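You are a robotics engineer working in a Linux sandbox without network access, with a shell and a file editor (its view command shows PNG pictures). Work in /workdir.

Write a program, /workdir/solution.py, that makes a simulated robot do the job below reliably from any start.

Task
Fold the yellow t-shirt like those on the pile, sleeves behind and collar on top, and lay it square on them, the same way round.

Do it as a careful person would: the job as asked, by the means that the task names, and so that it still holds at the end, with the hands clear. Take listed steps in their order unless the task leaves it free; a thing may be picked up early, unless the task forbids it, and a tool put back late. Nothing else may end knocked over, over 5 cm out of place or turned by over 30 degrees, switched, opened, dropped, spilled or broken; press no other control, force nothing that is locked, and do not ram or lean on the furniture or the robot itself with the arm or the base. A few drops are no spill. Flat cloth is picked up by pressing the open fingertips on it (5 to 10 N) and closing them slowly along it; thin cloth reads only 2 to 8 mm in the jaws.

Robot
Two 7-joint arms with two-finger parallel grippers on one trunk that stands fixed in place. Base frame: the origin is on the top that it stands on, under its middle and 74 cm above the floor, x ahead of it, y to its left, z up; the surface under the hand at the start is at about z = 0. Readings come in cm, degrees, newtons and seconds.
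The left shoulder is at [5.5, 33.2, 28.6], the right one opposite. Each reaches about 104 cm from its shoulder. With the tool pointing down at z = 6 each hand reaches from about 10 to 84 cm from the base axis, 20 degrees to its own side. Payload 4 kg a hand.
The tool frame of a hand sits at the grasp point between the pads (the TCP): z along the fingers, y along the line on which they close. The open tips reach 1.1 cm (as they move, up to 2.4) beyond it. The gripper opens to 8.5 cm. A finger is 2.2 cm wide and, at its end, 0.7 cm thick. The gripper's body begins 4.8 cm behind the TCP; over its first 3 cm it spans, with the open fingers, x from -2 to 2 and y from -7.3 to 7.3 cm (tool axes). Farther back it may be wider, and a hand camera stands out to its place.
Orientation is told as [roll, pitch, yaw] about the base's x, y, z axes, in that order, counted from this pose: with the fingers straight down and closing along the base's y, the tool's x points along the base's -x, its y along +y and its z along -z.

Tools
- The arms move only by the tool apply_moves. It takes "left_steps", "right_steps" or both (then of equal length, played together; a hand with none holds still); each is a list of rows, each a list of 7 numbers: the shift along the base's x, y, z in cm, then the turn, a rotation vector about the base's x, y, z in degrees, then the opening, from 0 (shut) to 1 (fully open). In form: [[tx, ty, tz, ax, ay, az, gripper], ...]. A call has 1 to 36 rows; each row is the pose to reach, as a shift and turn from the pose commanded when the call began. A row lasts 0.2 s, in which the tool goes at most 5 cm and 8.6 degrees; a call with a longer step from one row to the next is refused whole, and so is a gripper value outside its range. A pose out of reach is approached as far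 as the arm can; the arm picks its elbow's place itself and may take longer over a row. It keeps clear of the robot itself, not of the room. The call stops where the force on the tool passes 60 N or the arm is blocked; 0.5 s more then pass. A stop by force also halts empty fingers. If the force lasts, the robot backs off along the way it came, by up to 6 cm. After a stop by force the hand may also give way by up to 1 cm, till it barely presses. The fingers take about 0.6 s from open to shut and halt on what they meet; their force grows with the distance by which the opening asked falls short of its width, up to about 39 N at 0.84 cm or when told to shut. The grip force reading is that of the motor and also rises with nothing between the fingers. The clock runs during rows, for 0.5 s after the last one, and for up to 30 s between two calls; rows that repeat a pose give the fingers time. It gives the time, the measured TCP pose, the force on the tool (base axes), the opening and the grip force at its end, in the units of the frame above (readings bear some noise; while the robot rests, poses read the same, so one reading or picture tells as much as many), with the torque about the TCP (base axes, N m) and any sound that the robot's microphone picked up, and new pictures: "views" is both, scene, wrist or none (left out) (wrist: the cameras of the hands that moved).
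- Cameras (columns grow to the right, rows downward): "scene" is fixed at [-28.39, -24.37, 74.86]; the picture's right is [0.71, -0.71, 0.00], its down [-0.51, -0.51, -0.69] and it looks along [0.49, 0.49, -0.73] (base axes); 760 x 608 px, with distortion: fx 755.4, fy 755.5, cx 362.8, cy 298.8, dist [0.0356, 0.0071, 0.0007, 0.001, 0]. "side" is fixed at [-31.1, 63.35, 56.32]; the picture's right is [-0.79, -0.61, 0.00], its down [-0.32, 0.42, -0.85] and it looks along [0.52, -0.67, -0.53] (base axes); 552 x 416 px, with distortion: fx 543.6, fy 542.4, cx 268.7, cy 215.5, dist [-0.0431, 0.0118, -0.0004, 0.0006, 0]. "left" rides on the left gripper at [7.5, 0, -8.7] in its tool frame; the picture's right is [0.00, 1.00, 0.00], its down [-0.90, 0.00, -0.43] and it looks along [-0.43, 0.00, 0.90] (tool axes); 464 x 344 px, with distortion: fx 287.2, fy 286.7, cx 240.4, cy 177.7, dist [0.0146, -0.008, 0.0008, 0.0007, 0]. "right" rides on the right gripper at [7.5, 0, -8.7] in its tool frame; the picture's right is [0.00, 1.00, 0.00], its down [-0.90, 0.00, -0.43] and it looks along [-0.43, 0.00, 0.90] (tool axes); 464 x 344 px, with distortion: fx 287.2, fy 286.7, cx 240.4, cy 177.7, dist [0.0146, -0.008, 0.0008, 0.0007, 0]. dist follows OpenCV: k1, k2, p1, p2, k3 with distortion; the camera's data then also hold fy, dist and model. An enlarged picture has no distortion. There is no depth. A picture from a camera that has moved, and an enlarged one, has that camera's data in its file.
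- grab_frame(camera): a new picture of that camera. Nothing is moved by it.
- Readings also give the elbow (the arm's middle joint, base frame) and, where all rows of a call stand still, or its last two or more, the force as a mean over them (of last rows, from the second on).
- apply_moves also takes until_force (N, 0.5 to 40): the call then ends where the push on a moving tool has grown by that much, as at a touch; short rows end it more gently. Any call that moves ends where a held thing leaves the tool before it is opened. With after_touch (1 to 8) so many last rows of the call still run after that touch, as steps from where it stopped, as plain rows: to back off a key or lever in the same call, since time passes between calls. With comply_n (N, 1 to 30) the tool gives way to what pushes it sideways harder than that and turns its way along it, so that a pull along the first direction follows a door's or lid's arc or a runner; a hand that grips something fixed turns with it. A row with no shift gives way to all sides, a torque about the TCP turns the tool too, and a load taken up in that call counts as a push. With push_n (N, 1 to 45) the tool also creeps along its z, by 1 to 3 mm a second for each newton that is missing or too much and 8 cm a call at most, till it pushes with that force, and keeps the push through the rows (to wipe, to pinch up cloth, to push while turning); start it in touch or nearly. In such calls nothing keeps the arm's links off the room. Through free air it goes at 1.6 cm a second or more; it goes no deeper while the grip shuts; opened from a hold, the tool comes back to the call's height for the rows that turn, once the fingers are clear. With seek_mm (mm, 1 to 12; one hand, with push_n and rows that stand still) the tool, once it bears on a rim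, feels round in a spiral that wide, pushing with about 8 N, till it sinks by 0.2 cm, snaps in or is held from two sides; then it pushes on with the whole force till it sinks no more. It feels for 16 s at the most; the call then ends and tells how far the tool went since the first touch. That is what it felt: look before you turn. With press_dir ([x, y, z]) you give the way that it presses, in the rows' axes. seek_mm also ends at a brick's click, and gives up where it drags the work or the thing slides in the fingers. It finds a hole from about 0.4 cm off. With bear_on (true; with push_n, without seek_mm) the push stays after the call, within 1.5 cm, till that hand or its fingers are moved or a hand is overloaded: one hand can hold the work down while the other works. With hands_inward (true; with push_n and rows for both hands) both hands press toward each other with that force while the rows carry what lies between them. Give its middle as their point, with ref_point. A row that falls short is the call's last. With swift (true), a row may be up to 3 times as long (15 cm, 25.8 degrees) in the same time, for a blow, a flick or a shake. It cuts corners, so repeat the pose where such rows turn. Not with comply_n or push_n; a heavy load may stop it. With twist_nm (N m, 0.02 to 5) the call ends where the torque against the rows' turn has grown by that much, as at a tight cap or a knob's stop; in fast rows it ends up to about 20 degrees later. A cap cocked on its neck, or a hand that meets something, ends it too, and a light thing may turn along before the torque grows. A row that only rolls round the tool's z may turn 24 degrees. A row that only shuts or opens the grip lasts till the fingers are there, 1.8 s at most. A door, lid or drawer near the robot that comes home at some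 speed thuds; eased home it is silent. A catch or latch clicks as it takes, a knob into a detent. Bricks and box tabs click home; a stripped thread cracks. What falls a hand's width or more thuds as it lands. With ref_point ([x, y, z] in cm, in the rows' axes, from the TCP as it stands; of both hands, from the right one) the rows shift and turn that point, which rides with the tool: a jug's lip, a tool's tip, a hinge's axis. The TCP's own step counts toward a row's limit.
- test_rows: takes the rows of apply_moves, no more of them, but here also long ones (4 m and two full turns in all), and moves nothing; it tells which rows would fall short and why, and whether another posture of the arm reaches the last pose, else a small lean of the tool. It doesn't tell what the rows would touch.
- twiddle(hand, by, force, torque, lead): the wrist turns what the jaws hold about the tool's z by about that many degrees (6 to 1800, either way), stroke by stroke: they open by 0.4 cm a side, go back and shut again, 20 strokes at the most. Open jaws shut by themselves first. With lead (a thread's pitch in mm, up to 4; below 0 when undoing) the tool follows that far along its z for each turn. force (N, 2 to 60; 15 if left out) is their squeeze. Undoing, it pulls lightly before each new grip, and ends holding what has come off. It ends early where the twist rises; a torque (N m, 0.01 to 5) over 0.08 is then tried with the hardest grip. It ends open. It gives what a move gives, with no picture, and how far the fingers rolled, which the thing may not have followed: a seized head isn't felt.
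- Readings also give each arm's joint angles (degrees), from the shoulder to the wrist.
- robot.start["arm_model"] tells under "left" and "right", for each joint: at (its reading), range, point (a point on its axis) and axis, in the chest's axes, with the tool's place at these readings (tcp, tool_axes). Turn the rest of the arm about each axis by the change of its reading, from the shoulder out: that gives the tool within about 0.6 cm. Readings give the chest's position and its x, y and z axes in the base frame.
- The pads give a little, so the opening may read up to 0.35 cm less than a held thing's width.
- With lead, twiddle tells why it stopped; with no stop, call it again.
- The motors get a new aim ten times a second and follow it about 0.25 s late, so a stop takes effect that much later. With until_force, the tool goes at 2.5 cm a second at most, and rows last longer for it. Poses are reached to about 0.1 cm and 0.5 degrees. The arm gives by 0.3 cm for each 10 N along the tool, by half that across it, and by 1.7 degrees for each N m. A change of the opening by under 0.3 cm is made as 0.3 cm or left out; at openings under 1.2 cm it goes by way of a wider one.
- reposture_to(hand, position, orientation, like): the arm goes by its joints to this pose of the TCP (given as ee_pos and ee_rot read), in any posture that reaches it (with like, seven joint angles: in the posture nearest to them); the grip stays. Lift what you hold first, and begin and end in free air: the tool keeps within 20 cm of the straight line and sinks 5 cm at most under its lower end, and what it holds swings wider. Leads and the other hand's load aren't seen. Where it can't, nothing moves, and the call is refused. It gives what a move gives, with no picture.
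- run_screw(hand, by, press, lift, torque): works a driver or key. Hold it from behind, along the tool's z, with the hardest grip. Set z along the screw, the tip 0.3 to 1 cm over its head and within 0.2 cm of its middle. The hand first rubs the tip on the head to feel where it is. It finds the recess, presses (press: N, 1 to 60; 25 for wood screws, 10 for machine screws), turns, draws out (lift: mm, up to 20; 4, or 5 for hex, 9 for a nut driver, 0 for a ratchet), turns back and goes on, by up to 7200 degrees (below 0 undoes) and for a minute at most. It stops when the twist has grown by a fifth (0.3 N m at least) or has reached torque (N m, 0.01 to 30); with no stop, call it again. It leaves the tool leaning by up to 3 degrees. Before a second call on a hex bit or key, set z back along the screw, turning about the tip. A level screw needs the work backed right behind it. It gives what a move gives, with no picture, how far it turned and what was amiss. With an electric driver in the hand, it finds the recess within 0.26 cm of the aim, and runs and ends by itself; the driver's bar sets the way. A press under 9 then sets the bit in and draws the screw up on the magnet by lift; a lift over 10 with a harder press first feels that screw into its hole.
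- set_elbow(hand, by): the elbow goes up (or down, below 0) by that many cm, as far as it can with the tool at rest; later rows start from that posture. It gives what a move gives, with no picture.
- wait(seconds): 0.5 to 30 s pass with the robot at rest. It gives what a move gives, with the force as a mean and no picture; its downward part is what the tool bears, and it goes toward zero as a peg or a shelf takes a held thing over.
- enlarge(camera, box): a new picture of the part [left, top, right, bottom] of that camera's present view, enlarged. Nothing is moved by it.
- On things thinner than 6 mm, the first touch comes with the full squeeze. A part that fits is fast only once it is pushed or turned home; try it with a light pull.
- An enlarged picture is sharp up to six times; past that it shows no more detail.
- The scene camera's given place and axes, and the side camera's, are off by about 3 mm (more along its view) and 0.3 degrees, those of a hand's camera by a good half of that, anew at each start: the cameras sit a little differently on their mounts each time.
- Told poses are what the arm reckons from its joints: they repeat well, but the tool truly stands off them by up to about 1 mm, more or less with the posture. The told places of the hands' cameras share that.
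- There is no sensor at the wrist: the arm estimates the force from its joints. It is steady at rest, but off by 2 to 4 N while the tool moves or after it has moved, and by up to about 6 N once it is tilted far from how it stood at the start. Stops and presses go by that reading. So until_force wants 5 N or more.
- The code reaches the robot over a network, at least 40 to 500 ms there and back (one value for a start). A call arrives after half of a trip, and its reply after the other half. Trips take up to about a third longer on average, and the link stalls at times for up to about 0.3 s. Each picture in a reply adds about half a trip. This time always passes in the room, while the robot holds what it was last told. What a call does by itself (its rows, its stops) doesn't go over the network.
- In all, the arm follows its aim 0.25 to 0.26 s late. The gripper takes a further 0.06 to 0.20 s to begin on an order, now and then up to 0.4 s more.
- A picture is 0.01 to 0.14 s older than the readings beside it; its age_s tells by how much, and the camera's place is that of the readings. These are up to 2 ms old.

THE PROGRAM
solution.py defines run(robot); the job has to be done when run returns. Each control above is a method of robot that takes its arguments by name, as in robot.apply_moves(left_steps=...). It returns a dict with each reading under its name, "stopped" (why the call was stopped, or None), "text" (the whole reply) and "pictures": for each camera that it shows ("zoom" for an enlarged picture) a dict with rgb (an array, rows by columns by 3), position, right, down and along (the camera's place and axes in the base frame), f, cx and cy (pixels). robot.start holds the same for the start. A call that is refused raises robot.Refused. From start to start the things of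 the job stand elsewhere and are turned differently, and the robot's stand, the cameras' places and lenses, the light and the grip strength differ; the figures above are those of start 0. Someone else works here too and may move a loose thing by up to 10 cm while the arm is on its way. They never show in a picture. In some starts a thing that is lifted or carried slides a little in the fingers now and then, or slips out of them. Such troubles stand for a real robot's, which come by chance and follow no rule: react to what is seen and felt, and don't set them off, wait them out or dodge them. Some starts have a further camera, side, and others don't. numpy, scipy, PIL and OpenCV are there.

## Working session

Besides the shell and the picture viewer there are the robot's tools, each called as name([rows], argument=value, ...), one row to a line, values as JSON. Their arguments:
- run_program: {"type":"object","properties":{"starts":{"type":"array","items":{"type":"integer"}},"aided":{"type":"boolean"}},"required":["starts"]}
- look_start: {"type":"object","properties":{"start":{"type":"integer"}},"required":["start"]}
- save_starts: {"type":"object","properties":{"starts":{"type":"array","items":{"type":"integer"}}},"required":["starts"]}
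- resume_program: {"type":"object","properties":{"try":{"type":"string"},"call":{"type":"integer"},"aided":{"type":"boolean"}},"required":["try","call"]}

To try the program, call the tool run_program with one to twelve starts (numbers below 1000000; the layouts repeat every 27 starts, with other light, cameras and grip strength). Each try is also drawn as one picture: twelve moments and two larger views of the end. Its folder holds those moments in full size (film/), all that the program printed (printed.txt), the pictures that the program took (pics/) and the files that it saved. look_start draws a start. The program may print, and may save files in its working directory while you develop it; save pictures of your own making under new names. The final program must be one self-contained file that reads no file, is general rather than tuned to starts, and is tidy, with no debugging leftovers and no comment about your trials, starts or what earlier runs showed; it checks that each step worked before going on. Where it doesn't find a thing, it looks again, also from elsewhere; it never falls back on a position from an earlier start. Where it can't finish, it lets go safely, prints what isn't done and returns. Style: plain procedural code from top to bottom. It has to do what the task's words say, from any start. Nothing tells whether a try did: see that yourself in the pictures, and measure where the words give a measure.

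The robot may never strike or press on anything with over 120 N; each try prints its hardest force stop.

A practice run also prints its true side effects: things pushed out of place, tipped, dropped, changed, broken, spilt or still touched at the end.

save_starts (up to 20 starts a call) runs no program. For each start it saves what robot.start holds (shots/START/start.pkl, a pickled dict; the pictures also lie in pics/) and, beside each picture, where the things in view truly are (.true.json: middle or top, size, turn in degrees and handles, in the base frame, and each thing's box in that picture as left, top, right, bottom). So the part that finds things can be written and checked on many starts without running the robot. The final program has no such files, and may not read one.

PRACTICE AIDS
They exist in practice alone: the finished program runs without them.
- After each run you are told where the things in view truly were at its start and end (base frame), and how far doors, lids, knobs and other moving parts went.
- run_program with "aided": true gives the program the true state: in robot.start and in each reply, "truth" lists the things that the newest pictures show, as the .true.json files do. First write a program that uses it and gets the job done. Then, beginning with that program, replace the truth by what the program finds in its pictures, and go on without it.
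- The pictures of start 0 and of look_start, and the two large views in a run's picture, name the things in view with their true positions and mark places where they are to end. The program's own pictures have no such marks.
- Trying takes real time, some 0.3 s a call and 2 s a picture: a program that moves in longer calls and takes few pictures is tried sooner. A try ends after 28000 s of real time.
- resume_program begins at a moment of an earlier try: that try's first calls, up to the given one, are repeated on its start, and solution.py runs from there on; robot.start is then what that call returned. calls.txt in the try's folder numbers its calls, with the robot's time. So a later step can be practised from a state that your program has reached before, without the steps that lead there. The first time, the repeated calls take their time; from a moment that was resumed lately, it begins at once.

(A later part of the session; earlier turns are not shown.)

View /workdir/dev/v.png

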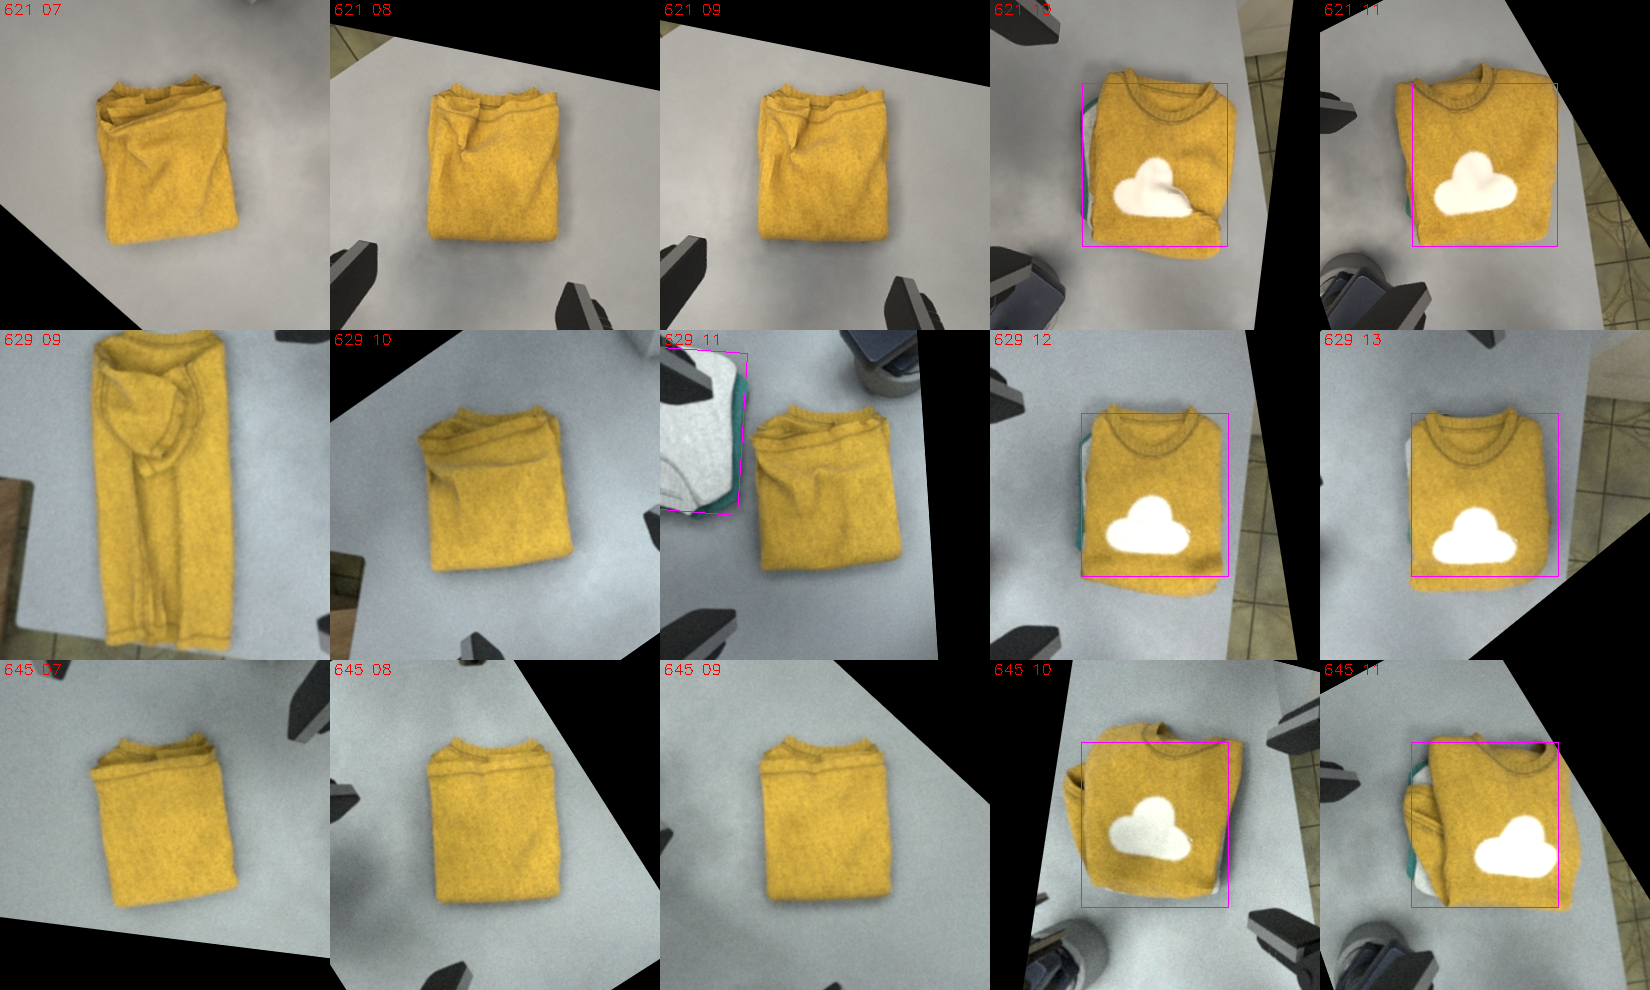

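```bash
cd /workdir; wc -l dev/*.py; cat dev/arm.py
```

```text
   135 dev/acts.py
   557 dev/arm.py
    35 dev/base0.py
   124 dev/base1.py
     8 dev/brief.py
    11 dev/build.py
    27 dev/common.py
    24 dev/fake.py
   398 dev/job.py
    35 dev/kin.py
    18 dev/looks.py
    20 dev/mont.py
    24 dev/note.py
   287 dev/plans.py
   265 dev/see.py
    21 dev/states.py
    21 dev/story.py
    11 dev/t1.py
    19 dev/t2.py
    43 dev/t3.py
    15 dev/t4.py
    19 dev/t5.py
    38 dev/t6.py
    16 dev/t7.py
    36 dev/t8.py
     2 dev/walls.py
  2209 total
import re

import numpy as np
import cv2
from scipy import ndimage, sparse
from scipy.spatial import cKDTree
from scipy.spatial.transform import Rotation

HANDS = ("left", "right")
OTHER = {"left": "right", "right": "left"}
DOWN = np.diag([-1.0, 1.0, -1.0])      # tool axes at roll = pitch = yaw = 0
UP = np.array([0.0, 0.0, 1.0])
CROSS = np.cross(np.eye(3), np.eye(3)[:, None]).reshape(3, 9)        # makes a vector into its cross-product matrix
AJAR = 0.37                            # opening of empty hands, and before a pinch
HOVER = 9.0                            # fingertip height for moves with empty hands
CEILING = 92.0                         # the arms stay about as low as the robot's head
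NEVER = 1e3                            # cost of what cannot be done
SWEEP = np.array([1, 1, 0.7, 0.8, 0.4, 0.5, 0.25])        # how much of the arm each joint swings

# Balls that cover an arm: (share of the link, radius) and (place in the tool frame, radius).
UPPER_ARM = np.array([(0.0, 7.0), (0.25, 5.5), (0.5, 5.0), (0.75, 5.5), (1.0, 7.0)])
FOREARM = np.array([(0.28, 5.0), (0.52, 4.2), (0.76, 4.5), (1.0, 5.8)])
GRIPPER = np.array([(0, 0, -23, 4.5), (3.5, 2, -16, 4.2), (3.5, -2, -16, 4.2), (0, 0, -12, 4.3), (7.5, 0, -9, 3.2),
                    (0, 3, -6, 3.2), (0, -3, -6, 3.2), (0, 0, -1, 2.5)])
RADII = np.r_[UPPER_ARM[:, 1], FOREARM[:, 1], GRIPPER[:, 3]]
# Balls that cover the trunk: foot, plate, mast and head.
TRUNK = np.array([(0, 0, 3, 6.0)] + [(x, 0, 10, 3.8) for x in (-10, -5, 0, 4)]
                 + [(-16 * k / 18, 0, 10 + 60 * k / 18, 2.8) for k in range(19)] + [(-14, 0, 80, 8.0)])

now = {"missed": []}                   # the robot, its last reply, what it was last told and postures that it didn't get to
room = {}                              # the robot's posts, the wall, the table top and the pile


class Trouble(Exception):
    """A step that could not be done."""


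# ---------------------------------------------------------------- geometry

def unit(v):
    return v / np.maximum(np.linalg.norm(v, axis=-1, keepdims=True), 1e-9)


def heading(v):
    return np.degrees(np.arctan2(v[..., 1], v[..., 0]))


def toward(angle):
    return np.stack([np.cos(np.radians(angle)), np.sin(np.radians(angle))], -1)


def across(way):
    """The direction to the left of a level one."""
    return np.stack([-way[..., 1], way[..., 0]], -1)


def wrapped(angle):
    return (angle + 180) % 360 - 180


def at_height(xy, z):
    xy = np.asarray(xy, float)
    return np.concatenate([xy, np.broadcast_to(z, xy.shape[:-1])[..., None]], -1)


def turn(axis, degrees):
    """Rotation matrices about unit axes; both may be arrays."""
    k = (axis @ CROSS).reshape(axis.shape + (3,))
    a = np.radians(degrees)[..., None, None]
    return np.eye(3) + np.sin(a) * k + (1 - np.cos(a)) * (k @ k)


def finer(path, parts):
    """A path, along the first axis, with each step cut into parts."""
    shares = (np.arange(parts) / parts).reshape((1, -1) + (1,) * (path.ndim - 1))
    return np.concatenate([(path[:-1, None] + shares * np.diff(path, axis=0)[:, None]).reshape((-1,) + path.shape[1:]), path[-1:]])


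def off_pile(points):
    """How far places lie from the pile's edge; below 0 on it."""
    pile = room["pile"]
    beyond = np.abs((np.asarray(points) - pile["middle"]) @ np.stack([pile["way"], across(pile["way"])], 1)) - pile["size"] / 2 - 0.1
    return np.linalg.norm(np.maximum(beyond, 0), axis=-1) + np.minimum(beyond.max(-1), 0)


def tip_length(opening):
    """How far the fingertips reach beyond the TCP."""
    return np.interp(opening, [0, 0.4, 0.5, 0.6, 0.8, 1], [2.35, 2.27, 2.2, 2.08, 1.7, 1.1])


# ---------------------------------------------------------------- arm model

def read_arms(start):
    chest = np.array(start["chest position"])
    for hand in HANDS:
        model = {key: np.array(value, float) for key, value in start["arm_model"][hand].items()}
        model["point"] += chest
        model["tcp"] += chest
        model["axis"] = unit(model["axis"])
        model["tool_axes"] = Rotation.from_matrix(model["tool_axes"].T).as_matrix()
        now[hand] = {"model": model, "opening": 1.0, "aim": None}
        points, axes, _, _ = forward(hand, np.zeros(7))
        model["sign"] = np.sign(axes.sum(1))
        model["shoulder"] = np.r_[points[0, :2], points[1, 2]]
        model["column"] = np.array([(*points[0, :2], z, 5.3) for z in (3, 9, 15, 21)])
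        model["plain"] = plain_postures(hand)
    room["posts"] = np.r_[TRUNK, now["left"]["model"]["column"], now["right"]["model"]["column"]]


def forward(hand, joints):
    """Joint places, joint axes, TCP and tool axes for an array of postures."""
    model = now[hand]["model"]
    frame = np.broadcast_to(np.eye(3), joints.shape[:-1] + (3, 3))
    shift, points, axes = 0, [], []
    for i in range(7):
        points.append(frame @ model["point"][i] + shift)
        axes.append(frame @ model["axis"][i])
        frame = frame @ turn(model["axis"][i], joints[..., i] - model["at"][i])
        shift = points[-1] - frame @ model["point"][i]
    return np.stack(points, -2), np.stack(axes, -2), frame @ model["tcp"] + shift, frame @ model["tool_axes"]


def inverse(hand, joints, tcp, tool, rounds):
    """Move postures to TCP poses with the least joint motion, as the arm does; also gives what is left."""
    low, high = now[hand]["model"]["range"].T
    for k in range(rounds + 1):
        points, axes, here, frame = forward(hand, joints)
        twist = np.cross(frame, tool, axis=-2).sum(-1) / 2
        miss = np.concatenate([tcp - here, 30 * twist], -1)
        if k == rounds:
            return joints, np.linalg.norm(tcp - here, axis=-1) + 10 * np.linalg.norm(tool - frame, axis=(-1, -2))
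        rates = np.concatenate([np.cross(axes, here[..., None, :] - points), 30 * axes], -1)
        step = np.degrees(rates @ np.linalg.solve(np.swapaxes(rates, -1, -2) @ rates + 4 * np.eye(6), miss[..., None]))[..., 0]
        joints = np.clip(joints + step / np.maximum(1, np.abs(step).max(-1, keepdims=True) / 25), low, high)


def postures_for(hand, tcp, tool, swing):
    """Elbow-up postures for TCP poses, with the elbow swung sideways by about `swing`; the arm never turns through its outer side."""
    model = now[hand]["model"]
    inward = heading(-model["shoulder"])
    way = inward + wrapped(heading(tcp - 31 * tool[..., 2] - model["shoulder"]) - inward)
    first, roll = np.clip(way + swing / 2, -155, 155), wrapped(way - heading(tool[..., 1]) - 90)
    seed = np.stack(np.broadcast_arrays(first, 30, way - first - 0.2 * swing, 95, 0.3 * swing, 55, roll), -1)
    return inverse(hand, seed * model["sign"], tcp, tool, 12)


def plain_postures(hand):
    """A net of postures round the shoulder, with the elbow up and the fingers down."""
    shoulder = now[hand]["model"]["shoulder"]
    way, out, z, roll = (a.ravel() for a in np.meshgrid(heading(-shoulder) + np.arange(-175, 176, 14), [22, 31, 43, 57], [15, 28, 42], [-90, 90]))
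    joints, miss = postures_for(hand, at_height(shoulder[:2] + out[:, None] * toward(way), z), turn(UP, way + roll) @ DOWN, 0 * way)
    return joints[strain(hand, joints, miss) < 3]


def balls(hand, joints):
    points, _, tcp, tool = forward(hand, joints)
    shoulder, elbow, wrist = (points[..., i, None, :] for i in (1, 3, 5))
    return np.concatenate([shoulder + (elbow - shoulder) * UPPER_ARM[:, :1], elbow + (wrist - elbow) * FOREARM[:, :1],
                           tcp[..., None, :] + GRIPPER[:, :3] @ np.swapaxes(tool, -1, -2)], -2)


def gap(centres, radii, others, other_radii):
    """Least distance between two sets of balls."""
    centres, others = centres.astype(np.float32), others.astype(np.float32)
    apart = -2 * centres @ np.swapaxes(others, -1, -2).copy()
    apart += (centres ** 2).sum(-1)[..., :, None] + 0.01
    apart += (others ** 2).sum(-1)[..., None, :]
    np.sqrt(apart, out=apart)
    apart -= (radii[:, None] + other_radii).astype(np.float32)
    return apart.reshape(apart.shape[:-2] + (-1,)).min(-1).astype(float)


def clearance(hand, body):
    """Distance of an arm's balls from the walls, the table, the ceiling, the trunk and both arms' columns."""
    fixed = np.r_[TRUNK, now[OTHER[hand]]["model"]["column"]]
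    own = np.r_[now[hand]["model"]["column"], [(*now[hand]["model"]["shoulder"], 6.5)]]
    least = np.minimum(gap(body, RADII, fixed[:, :3], fixed[:, 3]), gap(body[..., 8:, :], RADII[8:], own[:, :3], own[:, 3]) - 2)
    least = np.minimum(least, gap(body[..., 10:, :], RADII[10:], body[..., 1:3, :], RADII[1:3]) - 1)
    least = np.minimum(least, np.minimum((body[..., :-1, 2] - RADII[:-1]).min(-1) + 1, CEILING - (body[..., 2] + RADII).max(-1)))
    normals, distances = room["walls"]
    return np.minimum(least, (distances - 2 - body[..., :2] @ normals.T - RADII[:, None]).min((-1, -2)))


def crowding(distance):
    return np.where(distance < 0, NEVER - distance, np.maximum(4 - distance, 0) ** 2 / 4 + 4 * np.maximum(2 - distance, 0))


def strain(hand, joints, miss):
    """The cost of postures that miss their pose, are near a joint's end or are twisted."""
    low, high = now[hand]["model"]["range"].T
    margin = np.minimum(joints - low, high - joints).min(-1)
    twist = (np.maximum(np.abs(joints[..., [2, 4]]) - 60, 0) ** 2).sum(-1) / 1000
    return np.where((miss > 1) | (margin < 3), NEVER + miss, np.maximum(20 - margin, 0) ** 2 / 100 + twist)


def posture_cost(hand, joints, miss, body):
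    return strain(hand, joints, miss) + crowding(clearance(hand, body))


def joints_now(hand):
    return np.array(now["reply"][hand + "_joint angles"], float)


# ---------------------------------------------------------------- planning of grips

def leaning(lean, yaw):
    """Tool axes with the fingers slanted toward the vector `lean`, by its length in degrees."""
    return turn(unit(np.cross(at_height(lean, 0), UP)), np.linalg.norm(lean, axis=-1)) @ turn(UP, yaw) @ DOWN


def grip_ways(hand, grip, partner, limit):
    """Ways for one hand to carry out a grip, leaning as it needs to: costs, first postures, tool axes and balls along its path."""
    if limit < 0:
        return None
    spin = np.broadcast_to(grip.get("spin", 0), len(grip["path"]))
    skew, swing = (a.reshape(-1, 1) for a in np.meshgrid(np.arange(0.0, 360, 30), [0, -50, 50]))
    yaw = grip["closing"] - 90 + skew
    cost = grip.get("fussy", 24) * np.sin(np.radians(skew)) ** 2 + (swing / 80) ** 2
    changes = np.r_[[(0, 0)], 12 * toward(np.arange(0, 360, 60)), 24 * toward(np.arange(30, 360, 60))]
    trail = []
    for k, tip in enumerate(grip["path"]):
        if k == 0 or grip.get("press"):        # both fingertips stay at one height
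            lean = toward(yaw + spin[k]) * np.array([0, -10, 10, -20, 20, -30, 30])[:, None]
        else:
            lean = lean + changes
            cost = cost + (changes ** 2).sum(1) / 2000
        tool = leaning(lean, yaw + spin[k])
        tcp = tip - tip_length(0) * tool[..., 2]
        joints, miss = postures_for(hand, tcp, tool, swing) if k == 0 else inverse(hand, joints, tcp, tool, 3)
        body = balls(hand, joints)
        cost = cost + posture_cost(hand, joints, miss, body) / 2 + (lean ** 2).sum(-1) / (2500 if k else 300)
        guess = 0
        if partner is not None:
            beside = partner["path"][k] + np.array([8, 16, 24, 32])[:, None] * UP
            guess = np.maximum(6 - gap(body, RADII, beside, 4.5), 0) ** 2 / 12
        alive = np.flatnonzero(cost.min(1) < cost.min() + 15)
        pick = alive[:, None], (cost + guess)[alive].argmin(1)[:, None]
        cost, lean, joints, yaw = cost[pick], lean[pick], joints[pick], yaw[alive]
        trail = [[part[alive] for part in step] for step in trail] + [[joints, tool[pick]]]
        if cost.min() > limit:
            return None
    joints, tools = (np.concatenate(part, 1) for part in zip(*trail))
    tip = at_height(grip["path"][0][:2], HOVER + 0.7 * grip["path"][0][2])
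    above, miss = inverse(hand, joints[:, 0], tip - tip_length(0) * tools[:, 0, :, 2], tools[:, 0], 4)
    bodies = balls(hand, np.concatenate([above[None], finer(joints.swapaxes(0, 1), 3)]).swapaxes(0, 1))
    cost = cost[:, 0] + strain(hand, above, miss) + crowding(clearance(hand, bodies).min(1)) + np.abs(above - joints_now(hand)).max(1) / 300
    for missed in now["missed"]:
        cost += 15 * (np.abs(above - missed).max(1) < 20)
    return cost, above, tools, bodies


def path_cost(paths):
    """The cost of fingers that pass close by the pile, and of cloth between two hands that brushes a post."""
    tips = finer(paths.swapaxes(0, 1), 3)
    low = tips[tips[..., 2] < room["pile"]["top"] - 0.8]
    cost = crowding(off_pile(low[:, :2]).min(initial=99) - 2) + crowding(off_pile(tips[0, tips[0, :, 2] < 2, :2]).min(initial=99) - 3.2)
    if len(paths) == 2:
        cloth = np.linspace(tips[:, 0], tips[:, 1], 9)
        cloth = np.r_[cloth.reshape(-1, 3), at_height(cloth[2:-2, tips[..., 2].min(1) > 12, :2], 9).reshape(-1, 3)]
        cost += crowding(gap(cloth, np.zeros(len(cloth)), room["posts"][:, :3], room["posts"][:, 3]) + 0.5)
    return cost


def paths_of(grips):
    return np.array([grip["path"] for grip in grips])


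def plan_grips(grips, limit=NEVER / 2):
    """Share one or two grips out among the hands; gives the cost and each hand's grip, first posture and tool axes."""
    best, toll = (limit, None), path_cost(paths_of(grips))
    for order in (HANDS, HANDS[::-1]):
        ways = []
        for hand, grip, partner in zip(order, grips, grips[::-1] if len(grips) == 2 else [None]):
            ways.append(grip_ways(hand, grip, partner, best[0] - toll - sum(way[0].min() for way in ways)))
            if ways[-1] is None:
                break
        else:
            cost = ways[0][0] + toll
            if len(grips) == 2:
                apart = gap(ways[0][3][:, None], RADII, ways[1][3][None], RADII).min(-1)
                cost = cost[:, None] + ways[1][0] + crowding(apart - 0.5) + np.maximum(9 - apart, 0) / 3
            pick = np.unravel_index(cost.argmin(), cost.shape)
            if cost[pick] < best[0]:
                best = (cost[pick], {hand: dict(grip, joints=way[1][i], tools=way[2][i], bodies=way[3][i])
                                     for hand, grip, way, i in zip(order, grips, ways, pick)})
    return best if best[1] else (NEVER, None)


# ---------------------------------------------------------------- moving

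def find_route(hand, start, goal, other_joints, margin):
    """Postures that lead one empty hand to the goal posture past the room and the other arm, or None."""
    other = balls(OTHER[hand], other_joints)

    def spare(joints):
        body = balls(hand, joints)
        return np.minimum(np.minimum(clearance(hand, body), gap(body, RADII, other, RADII) - margin), 3 * (body[..., -1, 2] - HOVER - 1))

    def spare_between(firsts, seconds):
        counts = (np.abs((seconds - firsts) * SWEEP).max(1) / 5).astype(int) + 3
        starts, link = np.cumsum(counts) - counts, np.repeat(np.arange(len(counts)), counts)
        shares = (np.arange(len(link)) - starts[link]) / (counts[link] - 1)
        return np.minimum.reduceat(spare(firsts[link] + shares[:, None] * (seconds - firsts)[link]), starts)

    ends = np.stack([start, goal])
    least = spare(ends)
    if np.abs(goal - start).max() < 3:
        return []
    if least[1] < -1:
        return None
    if spare_between(ends[:1], ends[1:])[0] > min(least.min(), 4) - 0.5:
        return [goal]
    _, _, tcp, tool = forward(hand, ends)
    shifts = np.array([at_height(far * toward(way), rise) for way in range(0, 360, 45) for far, rise in ((8, 0), (10, 10), (22, 6))])
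    aside, miss = inverse(hand, np.repeat(ends[:, None], len(shifts), 1), tcp[:, None] + shifts, tool[:, None], 6)
    plain = now[hand]["model"]["plain"]
    nodes = np.r_[aside[strain(hand, aside, miss) < 4], plain[np.abs(plain[:, 0] - ends[:, 0].mean()) < np.ptp(ends[:, 0]) / 2 + 70]]
    nodes = np.r_[ends, nodes[spare(nodes) > min(least.min(), 1.5)]]
    lengths = np.linalg.norm((nodes[:, None] - nodes) * SWEEP, axis=-1)
    is_plain = np.isin(nodes[:, 0], plain[:, 0])
    linked = lengths.argsort(1).argsort(1) < 7
    linked |= (lengths + NEVER * ~is_plain).argsort(1).argsort(1) < np.where(np.arange(len(nodes)) < 2, 40, 5)[:, None]
    linked[0, 1] = True
    firsts, seconds = np.nonzero(np.triu(linked | linked.T, 1))
    spares = np.full(lengths.shape, -NEVER)
    spares[firsts, seconds] = spares[seconds, firsts] = spare_between(nodes[firsts], nodes[seconds])
    tolls = np.where(spares > min(least.min() - 0.5, 1), (lengths + 3) * (1 + np.maximum(5 - spares, 0) ** 2 / 4), 0)
    effort, before = sparse.csgraph.dijkstra(tolls, False, 1, return_predecessors=True)
    if np.isinf(effort[0]):
        return None
    route = [0]
    while route[-1] != 1:
        route.append(before[route[-1]])
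    stops = []
    while len(route) > 1:              # cut the corners where that brings the arm no nearer to anything
        enough = np.minimum(np.minimum.accumulate(spares[route[:-1], route[1:]]), 4.5) - 0.3
        route = route[np.flatnonzero(spare_between(nodes[[route[0]] * len(enough)], nodes[route[1:]]) > enough)[-1] + 1:]
        stops.append(nodes[route[0]])
    return stops


def hop_to(hand, goal, retries=1):
    """Go straight to a posture by the joints, in hops that keep the tool near a straight line; tells whether the arm got there."""
    path = np.linspace(joints_now(hand), goal, 9)
    _, _, tcp, tool = forward(hand, path)
    bow = np.linalg.norm(tcp - np.linspace(tcp[0], tcp[-1], 9), axis=1).max()
    if bow > 13 or tcp[:, 2].min() < tcp[[0, -1], 2].min() - 3 or np.abs((goal - path[0]) * SWEEP).max() > 80:
        return hop_to(hand, path[4]) and hop_to(hand, goal)
    angles = Rotation.from_matrix(tool[-1] @ DOWN).as_euler("xyz", degrees=True)
    try:
        now["reply"] = now["robot"].reposture_to(hand=hand, position=tcp[-1].tolist(), orientation=angles.tolist(), like=goal.tolist())
    except now["robot"].Refused:
        note('REFUSED', [], hand, path[0].round(), goal.round(), joints_now(OTHER[hand]).round(), traceback.format_exc()[-260:].split(chr(10))[-2])
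        return retries > 0 and hop_to(hand, path[4], 0) and hop_to(hand, goal, 0)
    now[hand]["aim"] = None
    astray = np.linalg.norm(balls(hand, joints_now(hand)) - balls(hand, goal), axis=1).max()
    note('hop', [hand], hand, goal.round().astype(int).tolist(), *(['ASTRAY', round(astray), joints_now(hand).round()] if astray > 3 else []))
    if now["reply"]["stopped"]:
        raise Trouble("the arm was stopped on its way")
    return astray < 6


def rest_postures(hand):
    """The present posture and plain ones with room round them, the nearest first."""
    joints = now[hand]["model"]["plain"]
    joints = joints[clearance(hand, balls(hand, joints)) > 3]
    return np.r_[[joints_now(hand)], joints[np.argsort(np.abs(joints - joints_now(hand)) @ SWEEP)]]


def out_of_the_way(hand, bodies, spare=6.0):
    """The nearest rest posture that keeps the spare distance, or most of it, from the other arm's balls."""
    rests = rest_postures(hand)
    return rests[np.minimum(gap(balls(hand, rests)[:, None], RADII, bodies, RADII).min(1), spare).argmax()]


def take_postures(goals):
    """Bring the empty hands to the given postures, one after the other; an arm in the way draws back first. Tells whether it could."""
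    tries = 0
    for margin, drawn_back in ((2, 0), (2, 1), (2, 2), (0, 0), (0, 1), (0, 2)):
        for first, second in (HANDS, HANDS[::-1]) * (tries < 2):
            legs = [(hand, goals.get(hand, joints_now(hand))) for hand in (first, second)]
            for hand in (second, first)[:drawn_back]:
                sweep = balls(OTHER[hand], np.linspace(joints_now(OTHER[hand]), dict(legs)[OTHER[hand]], 6))
                legs.insert(0, (hand, out_of_the_way(hand, sweep, 10)))
            joints, stops = {hand: joints_now(hand) for hand in HANDS}, []
            for hand, goal in legs:
                route = find_route(hand, joints[hand], goal, joints[OTHER[hand]], margin)
                if route is None:
                    break
                joints[hand] = goal
                stops += [(hand, stop) for stop in route]
            else:
                if all(hop_to(hand, stop) for hand, stop in stops):
                    return True
                tries += 1
    now["missed"] += goals.values()
    note('NO WAY', [], {h: (joints_now(h).round().tolist(), g.round().tolist()) for h, g in goals.items()})
    return False


def aim_now(hand):
    """The pose that the hand was last told, or where it stands if it did not get there."""
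    reply = now["reply"]
    return now[hand]["aim"] or (np.array(reply[hand + "_ee_pos"]),
                                Rotation.from_euler("xyz", reply[hand + "_ee_rot"], degrees=True).as_matrix() @ DOWN)


def rows_for(hand, goals):
    """Goals (TCP, tool axes, opening) as rows of a call."""
    origin, frame = aim_now(hand)
    return [np.r_[tcp - origin, Rotation.from_matrix(tool @ frame.T).as_rotvec(degrees=True), opening].tolist() for tcp, tool, opening in goals]


def shortfall(legs):
    """By how much the robot says that the hands would miss one of their goals."""
    text = now["robot"].test_rows(**{hand + "_steps": rows_for(hand, leg) for hand, leg in legs.items()})["text"]
    note('test', [], text[:200])
    return max([float(miss) for miss in re.findall(r"short by ([\d.]+) cm", text)], default=5 * ("short" in text))


def move(legs, speed=4.0, **options):
    """Move hands through lists of goals, in step with each other; tells whether they arrived."""
    last = {hand: (*aim_now(hand), now[hand]["opening"]) for hand in legs}
    steps = {hand: [] for hand in legs}
    for goals in zip(*legs.values()):
        goals = dict(zip(legs, goals))
        turns = {hand: Rotation.from_matrix(goals[hand][1] @ last[hand][1].T).as_rotvec() for hand in legs}
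        count = max(max(np.linalg.norm(goals[hand][0] - last[hand][0]) / speed, np.linalg.norm(turns[hand]) / 0.14) for hand in legs)
        for hand, (tcp, tool, opening) in last.items():
            steps[hand] += [(tcp + (goals[hand][0] - tcp) * share, Rotation.from_rotvec(turns[hand] * share).as_matrix() @ tool,
                             opening + (goals[hand][2] - opening) * share) for share in np.linspace(0, 1, int(count) + 2)[1:]]
        last = goals
    if len(steps[hand]) > 36:
        half = len(legs[hand]) // 2
        return all(move({hand: leg[part] for hand, leg in legs.items()}, speed, **options) for part in (np.s_[:half], np.s_[half:]))
    reply = now["reply"] = now["robot"].apply_moves(**{hand + "_steps": rows_for(hand, steps[hand]) for hand in legs}, **options)
    arrived = not reply["stopped"] and all(np.linalg.norm(last[hand][0] - reply[hand + "_ee_pos"]) < 1.2 for hand in legs)
    for hand in legs:
        now[hand].update(opening=last[hand][2], aim=last[hand][:2] if arrived else None)
    note('move', list(legs), arrived)
    return arrived


def set_fingers(hands, opening):
    move({hand: [(*aim_now(hand), opening)] for hand in hands})


def fingertips_at(tip, tool, opening):
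    """The goal of a move that puts the lowest edge of the fingertips at the height of `tip`."""
    low_edge = 0.9 * abs(tool[2, 0]) + (0.7 + 4.25 * opening) * abs(tool[2, 1])
    return np.asarray(tip) - tip_length(opening) * tool[:, 2] + low_edge * UP, tool, opening


# ---------------------------------------------------------------- cameras

def project(picture, points):
    """Pixels and depths of points in the base frame."""
    offset = np.asarray(points, float) - picture["position"]
    depth = offset @ picture["along"]
    x, y = (offset @ picture[axis] / np.maximum(depth, 1e-6) for axis in ("right", "down"))
    square = x * x + y * y
    k1, k2, p1, p2, k3 = picture.get("dist", np.zeros(5))
    scale = 1 + square * (k1 + square * (k2 + square * k3))
    x, y = x * scale + 2 * p1 * x * y + p2 * (square + 2 * x * x), y * scale + p1 * (square + 2 * y * y) + 2 * p2 * x * y
    pixels = np.stack([picture["f"] * x + picture["cx"], picture.get("fy", picture["f"]) * y + picture["cy"]], -1)
    return np.where(((square < 2) & (depth > 0))[..., None], pixels, -10), depth


def sight_gap(eye, targets, centres, radii):
    """How far the lines from an eye to the targets pass from some balls."""
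    rays = targets - eye[..., None, :]
    lengths = np.linalg.norm(rays, axis=-1)[..., None]
    offsets = centres - eye[..., None, :]
    along = unit(rays) @ np.swapaxes(offsets, -1, -2)
    nearest = np.clip(along, 0, lengths)
    return (np.sqrt(np.maximum((offsets ** 2).sum(-1)[..., None, :] - 2 * nearest * along + nearest ** 2, 0)) - radii).min(-1)


def camera_mount(hand):
    """Place and axes (right, down, along) of a hand's camera in its tool frame."""
    start = now["robot"].start
    picture = start["pictures"][hand]
    tool = Rotation.from_euler("xyz", start[hand + "_ee_rot"], degrees=True).as_matrix() @ DOWN
    axes = np.array([picture[name] for name in ("right", "down", "along")]).T
    return tool.T @ (np.array(picture["position"]) - start[hand + "_ee_pos"]), tool.T @ axes


def in_frame(picture, pixels, opening):
    """Which pixels lie inside a picture and, for a hand's camera, clear of the fingers with their opening."""
    height, width = picture["rgb"].shape[:2]
    column, row = pixels[..., 0], pixels[..., 1]
    lowest = 0.99 if opening is None else np.where(np.abs(column - picture["cx"]) < 70 * (opening > 0.9), 0.85, 0.6)
    return (column > 4) & (column < width - 4) & (row > 4) & (row < lowest * height)


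def plan_look(hand, targets, distance, upright, used):
    """A few unlike ways for a hand's camera to see the targets well, each with its cost, hand, posture and eye point."""
    place, axes = camera_mount(hand)
    picture = now["robot"].start["pictures"][hand]
    slants = [(0, 0)] + [(tilt, way) for tilt in (12, 24, 36, 48) for way in range(0, 360, 45)]
    tilt, way, roll, far = np.array([(*slant, roll, far) for slant in slants for roll in range(0, 360, 30) for far in (1, 1.15, 1.3)], float).T
    camera = turn(at_height(toward(way), 0), tilt) @ turn(UP, roll) @ DOWN
    eye = targets.mean(0) - (distance * far)[:, None] * unit(camera @ [0, -0.2, 1])
    tool = camera @ axes.T
    joints, miss = postures_for(hand, eye - tool @ place, tool, 0 * tilt)
    body = balls(hand, joints)
    local = (targets - eye[:, None]) @ camera
    seen = in_frame(picture, picture["f"] * local[..., :2] / np.maximum(local[..., 2:], 1) + (picture["cx"], picture["cy"]), 1)
    seen &= (sight_gap(eye, targets, room["posts"][:, :3], room["posts"][:, 3]) > 0) & (sight_gap(eye, targets, body[:, :9], RADII[:9]) > 0)
    cost = (posture_cost(hand, joints, miss, body) + 80 * (1 - seen.mean(1)) + upright * (tilt / 18) ** 2 + 3 * (far - 1)
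            + np.abs(joints - joints_now(hand)).max(1) / 150)
    for missed in now["missed"]:
        cost += 15 * (np.abs(joints - missed).max(1) < 20)
    for earlier in used:
        cost += np.maximum(18 - np.linalg.norm((eye - earlier["position"])[:, :2], axis=1), 0)
    picks = []
    for i in np.argsort(cost)[:200]:
        if cost[i] < NEVER and len(picks) < 5 and all(np.abs(joints[i] - joints[k])[:6].max() > 25 for k in picks):
            picks.append(i)
    return [(cost[i], hand, joints[i], eye[i]) for i in picks]


def look_at(targets, distance, upright=1.0, used=()):
    """A list with a hand camera's picture of the targets, taken away from the used pictures; empty if no hand gets there."""
    plans = [plan for hand in HANDS for plan in plan_look(hand, targets, distance, upright, used)]
    for cost, hand, joints, eye in sorted(plans, key=lambda plan: plan[0]):
        other = OTHER[hand]
        rests = rest_postures(other)
        bodies = balls(other, rests)
        spare = np.minimum(sight_gap(eye, targets, bodies, RADII).min(1), gap(bodies, RADII, balls(hand, joints), RADII) - 3)
        pick = np.minimum(spare, 3).argmax()
        if take_postures({hand: joints, other: rests[pick]} if pick else {hand: joints}):
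            note('look', [], hand, round(cost, 1))
            set_fingers([hand], 1)
            picture = seen_by(hand, now["robot"].grab_frame(camera=hand))
            set_fingers([hand], AJAR)
            return [picture]
        note('no way to look', [], hand, round(cost, 1))
    return []


def seen_by(camera, reply):
    """A camera's picture, with a mask of the pixels that the robot itself doesn't cover."""
    picture = dict(reply["pictures"][camera])
    rows, columns = np.indices(picture["rgb"].shape[:2])
    clear = in_frame(picture, np.stack([columns, rows], -1), now[camera]["opening"] if camera in HANDS else None).astype(np.uint8)
    parts = [room["posts"]]
    for hand in HANDS:
        body = np.c_[balls(hand, joints_now(hand)), RADII][:9 if hand == camera else None]
        parts += [body, (body[1:] + body[:-1]) / 2]
    parts = np.concatenate(parts)
    for pixel, depth, radius in zip(*project(picture, parts[:, :3]), parts[:, 3]):
        if depth > radius + 3 and tuple(pixel) != (-10, -10):
            cv2.circle(clear, tuple(pixel.astype(int).tolist()), int(picture["f"] * (radius + 0.5) / (depth - radius / 2)), 0, -1)
    picture["clear"] = clear
    return picture
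exec(open('/workdir/dev/note.py').read())  # DEBUG
```

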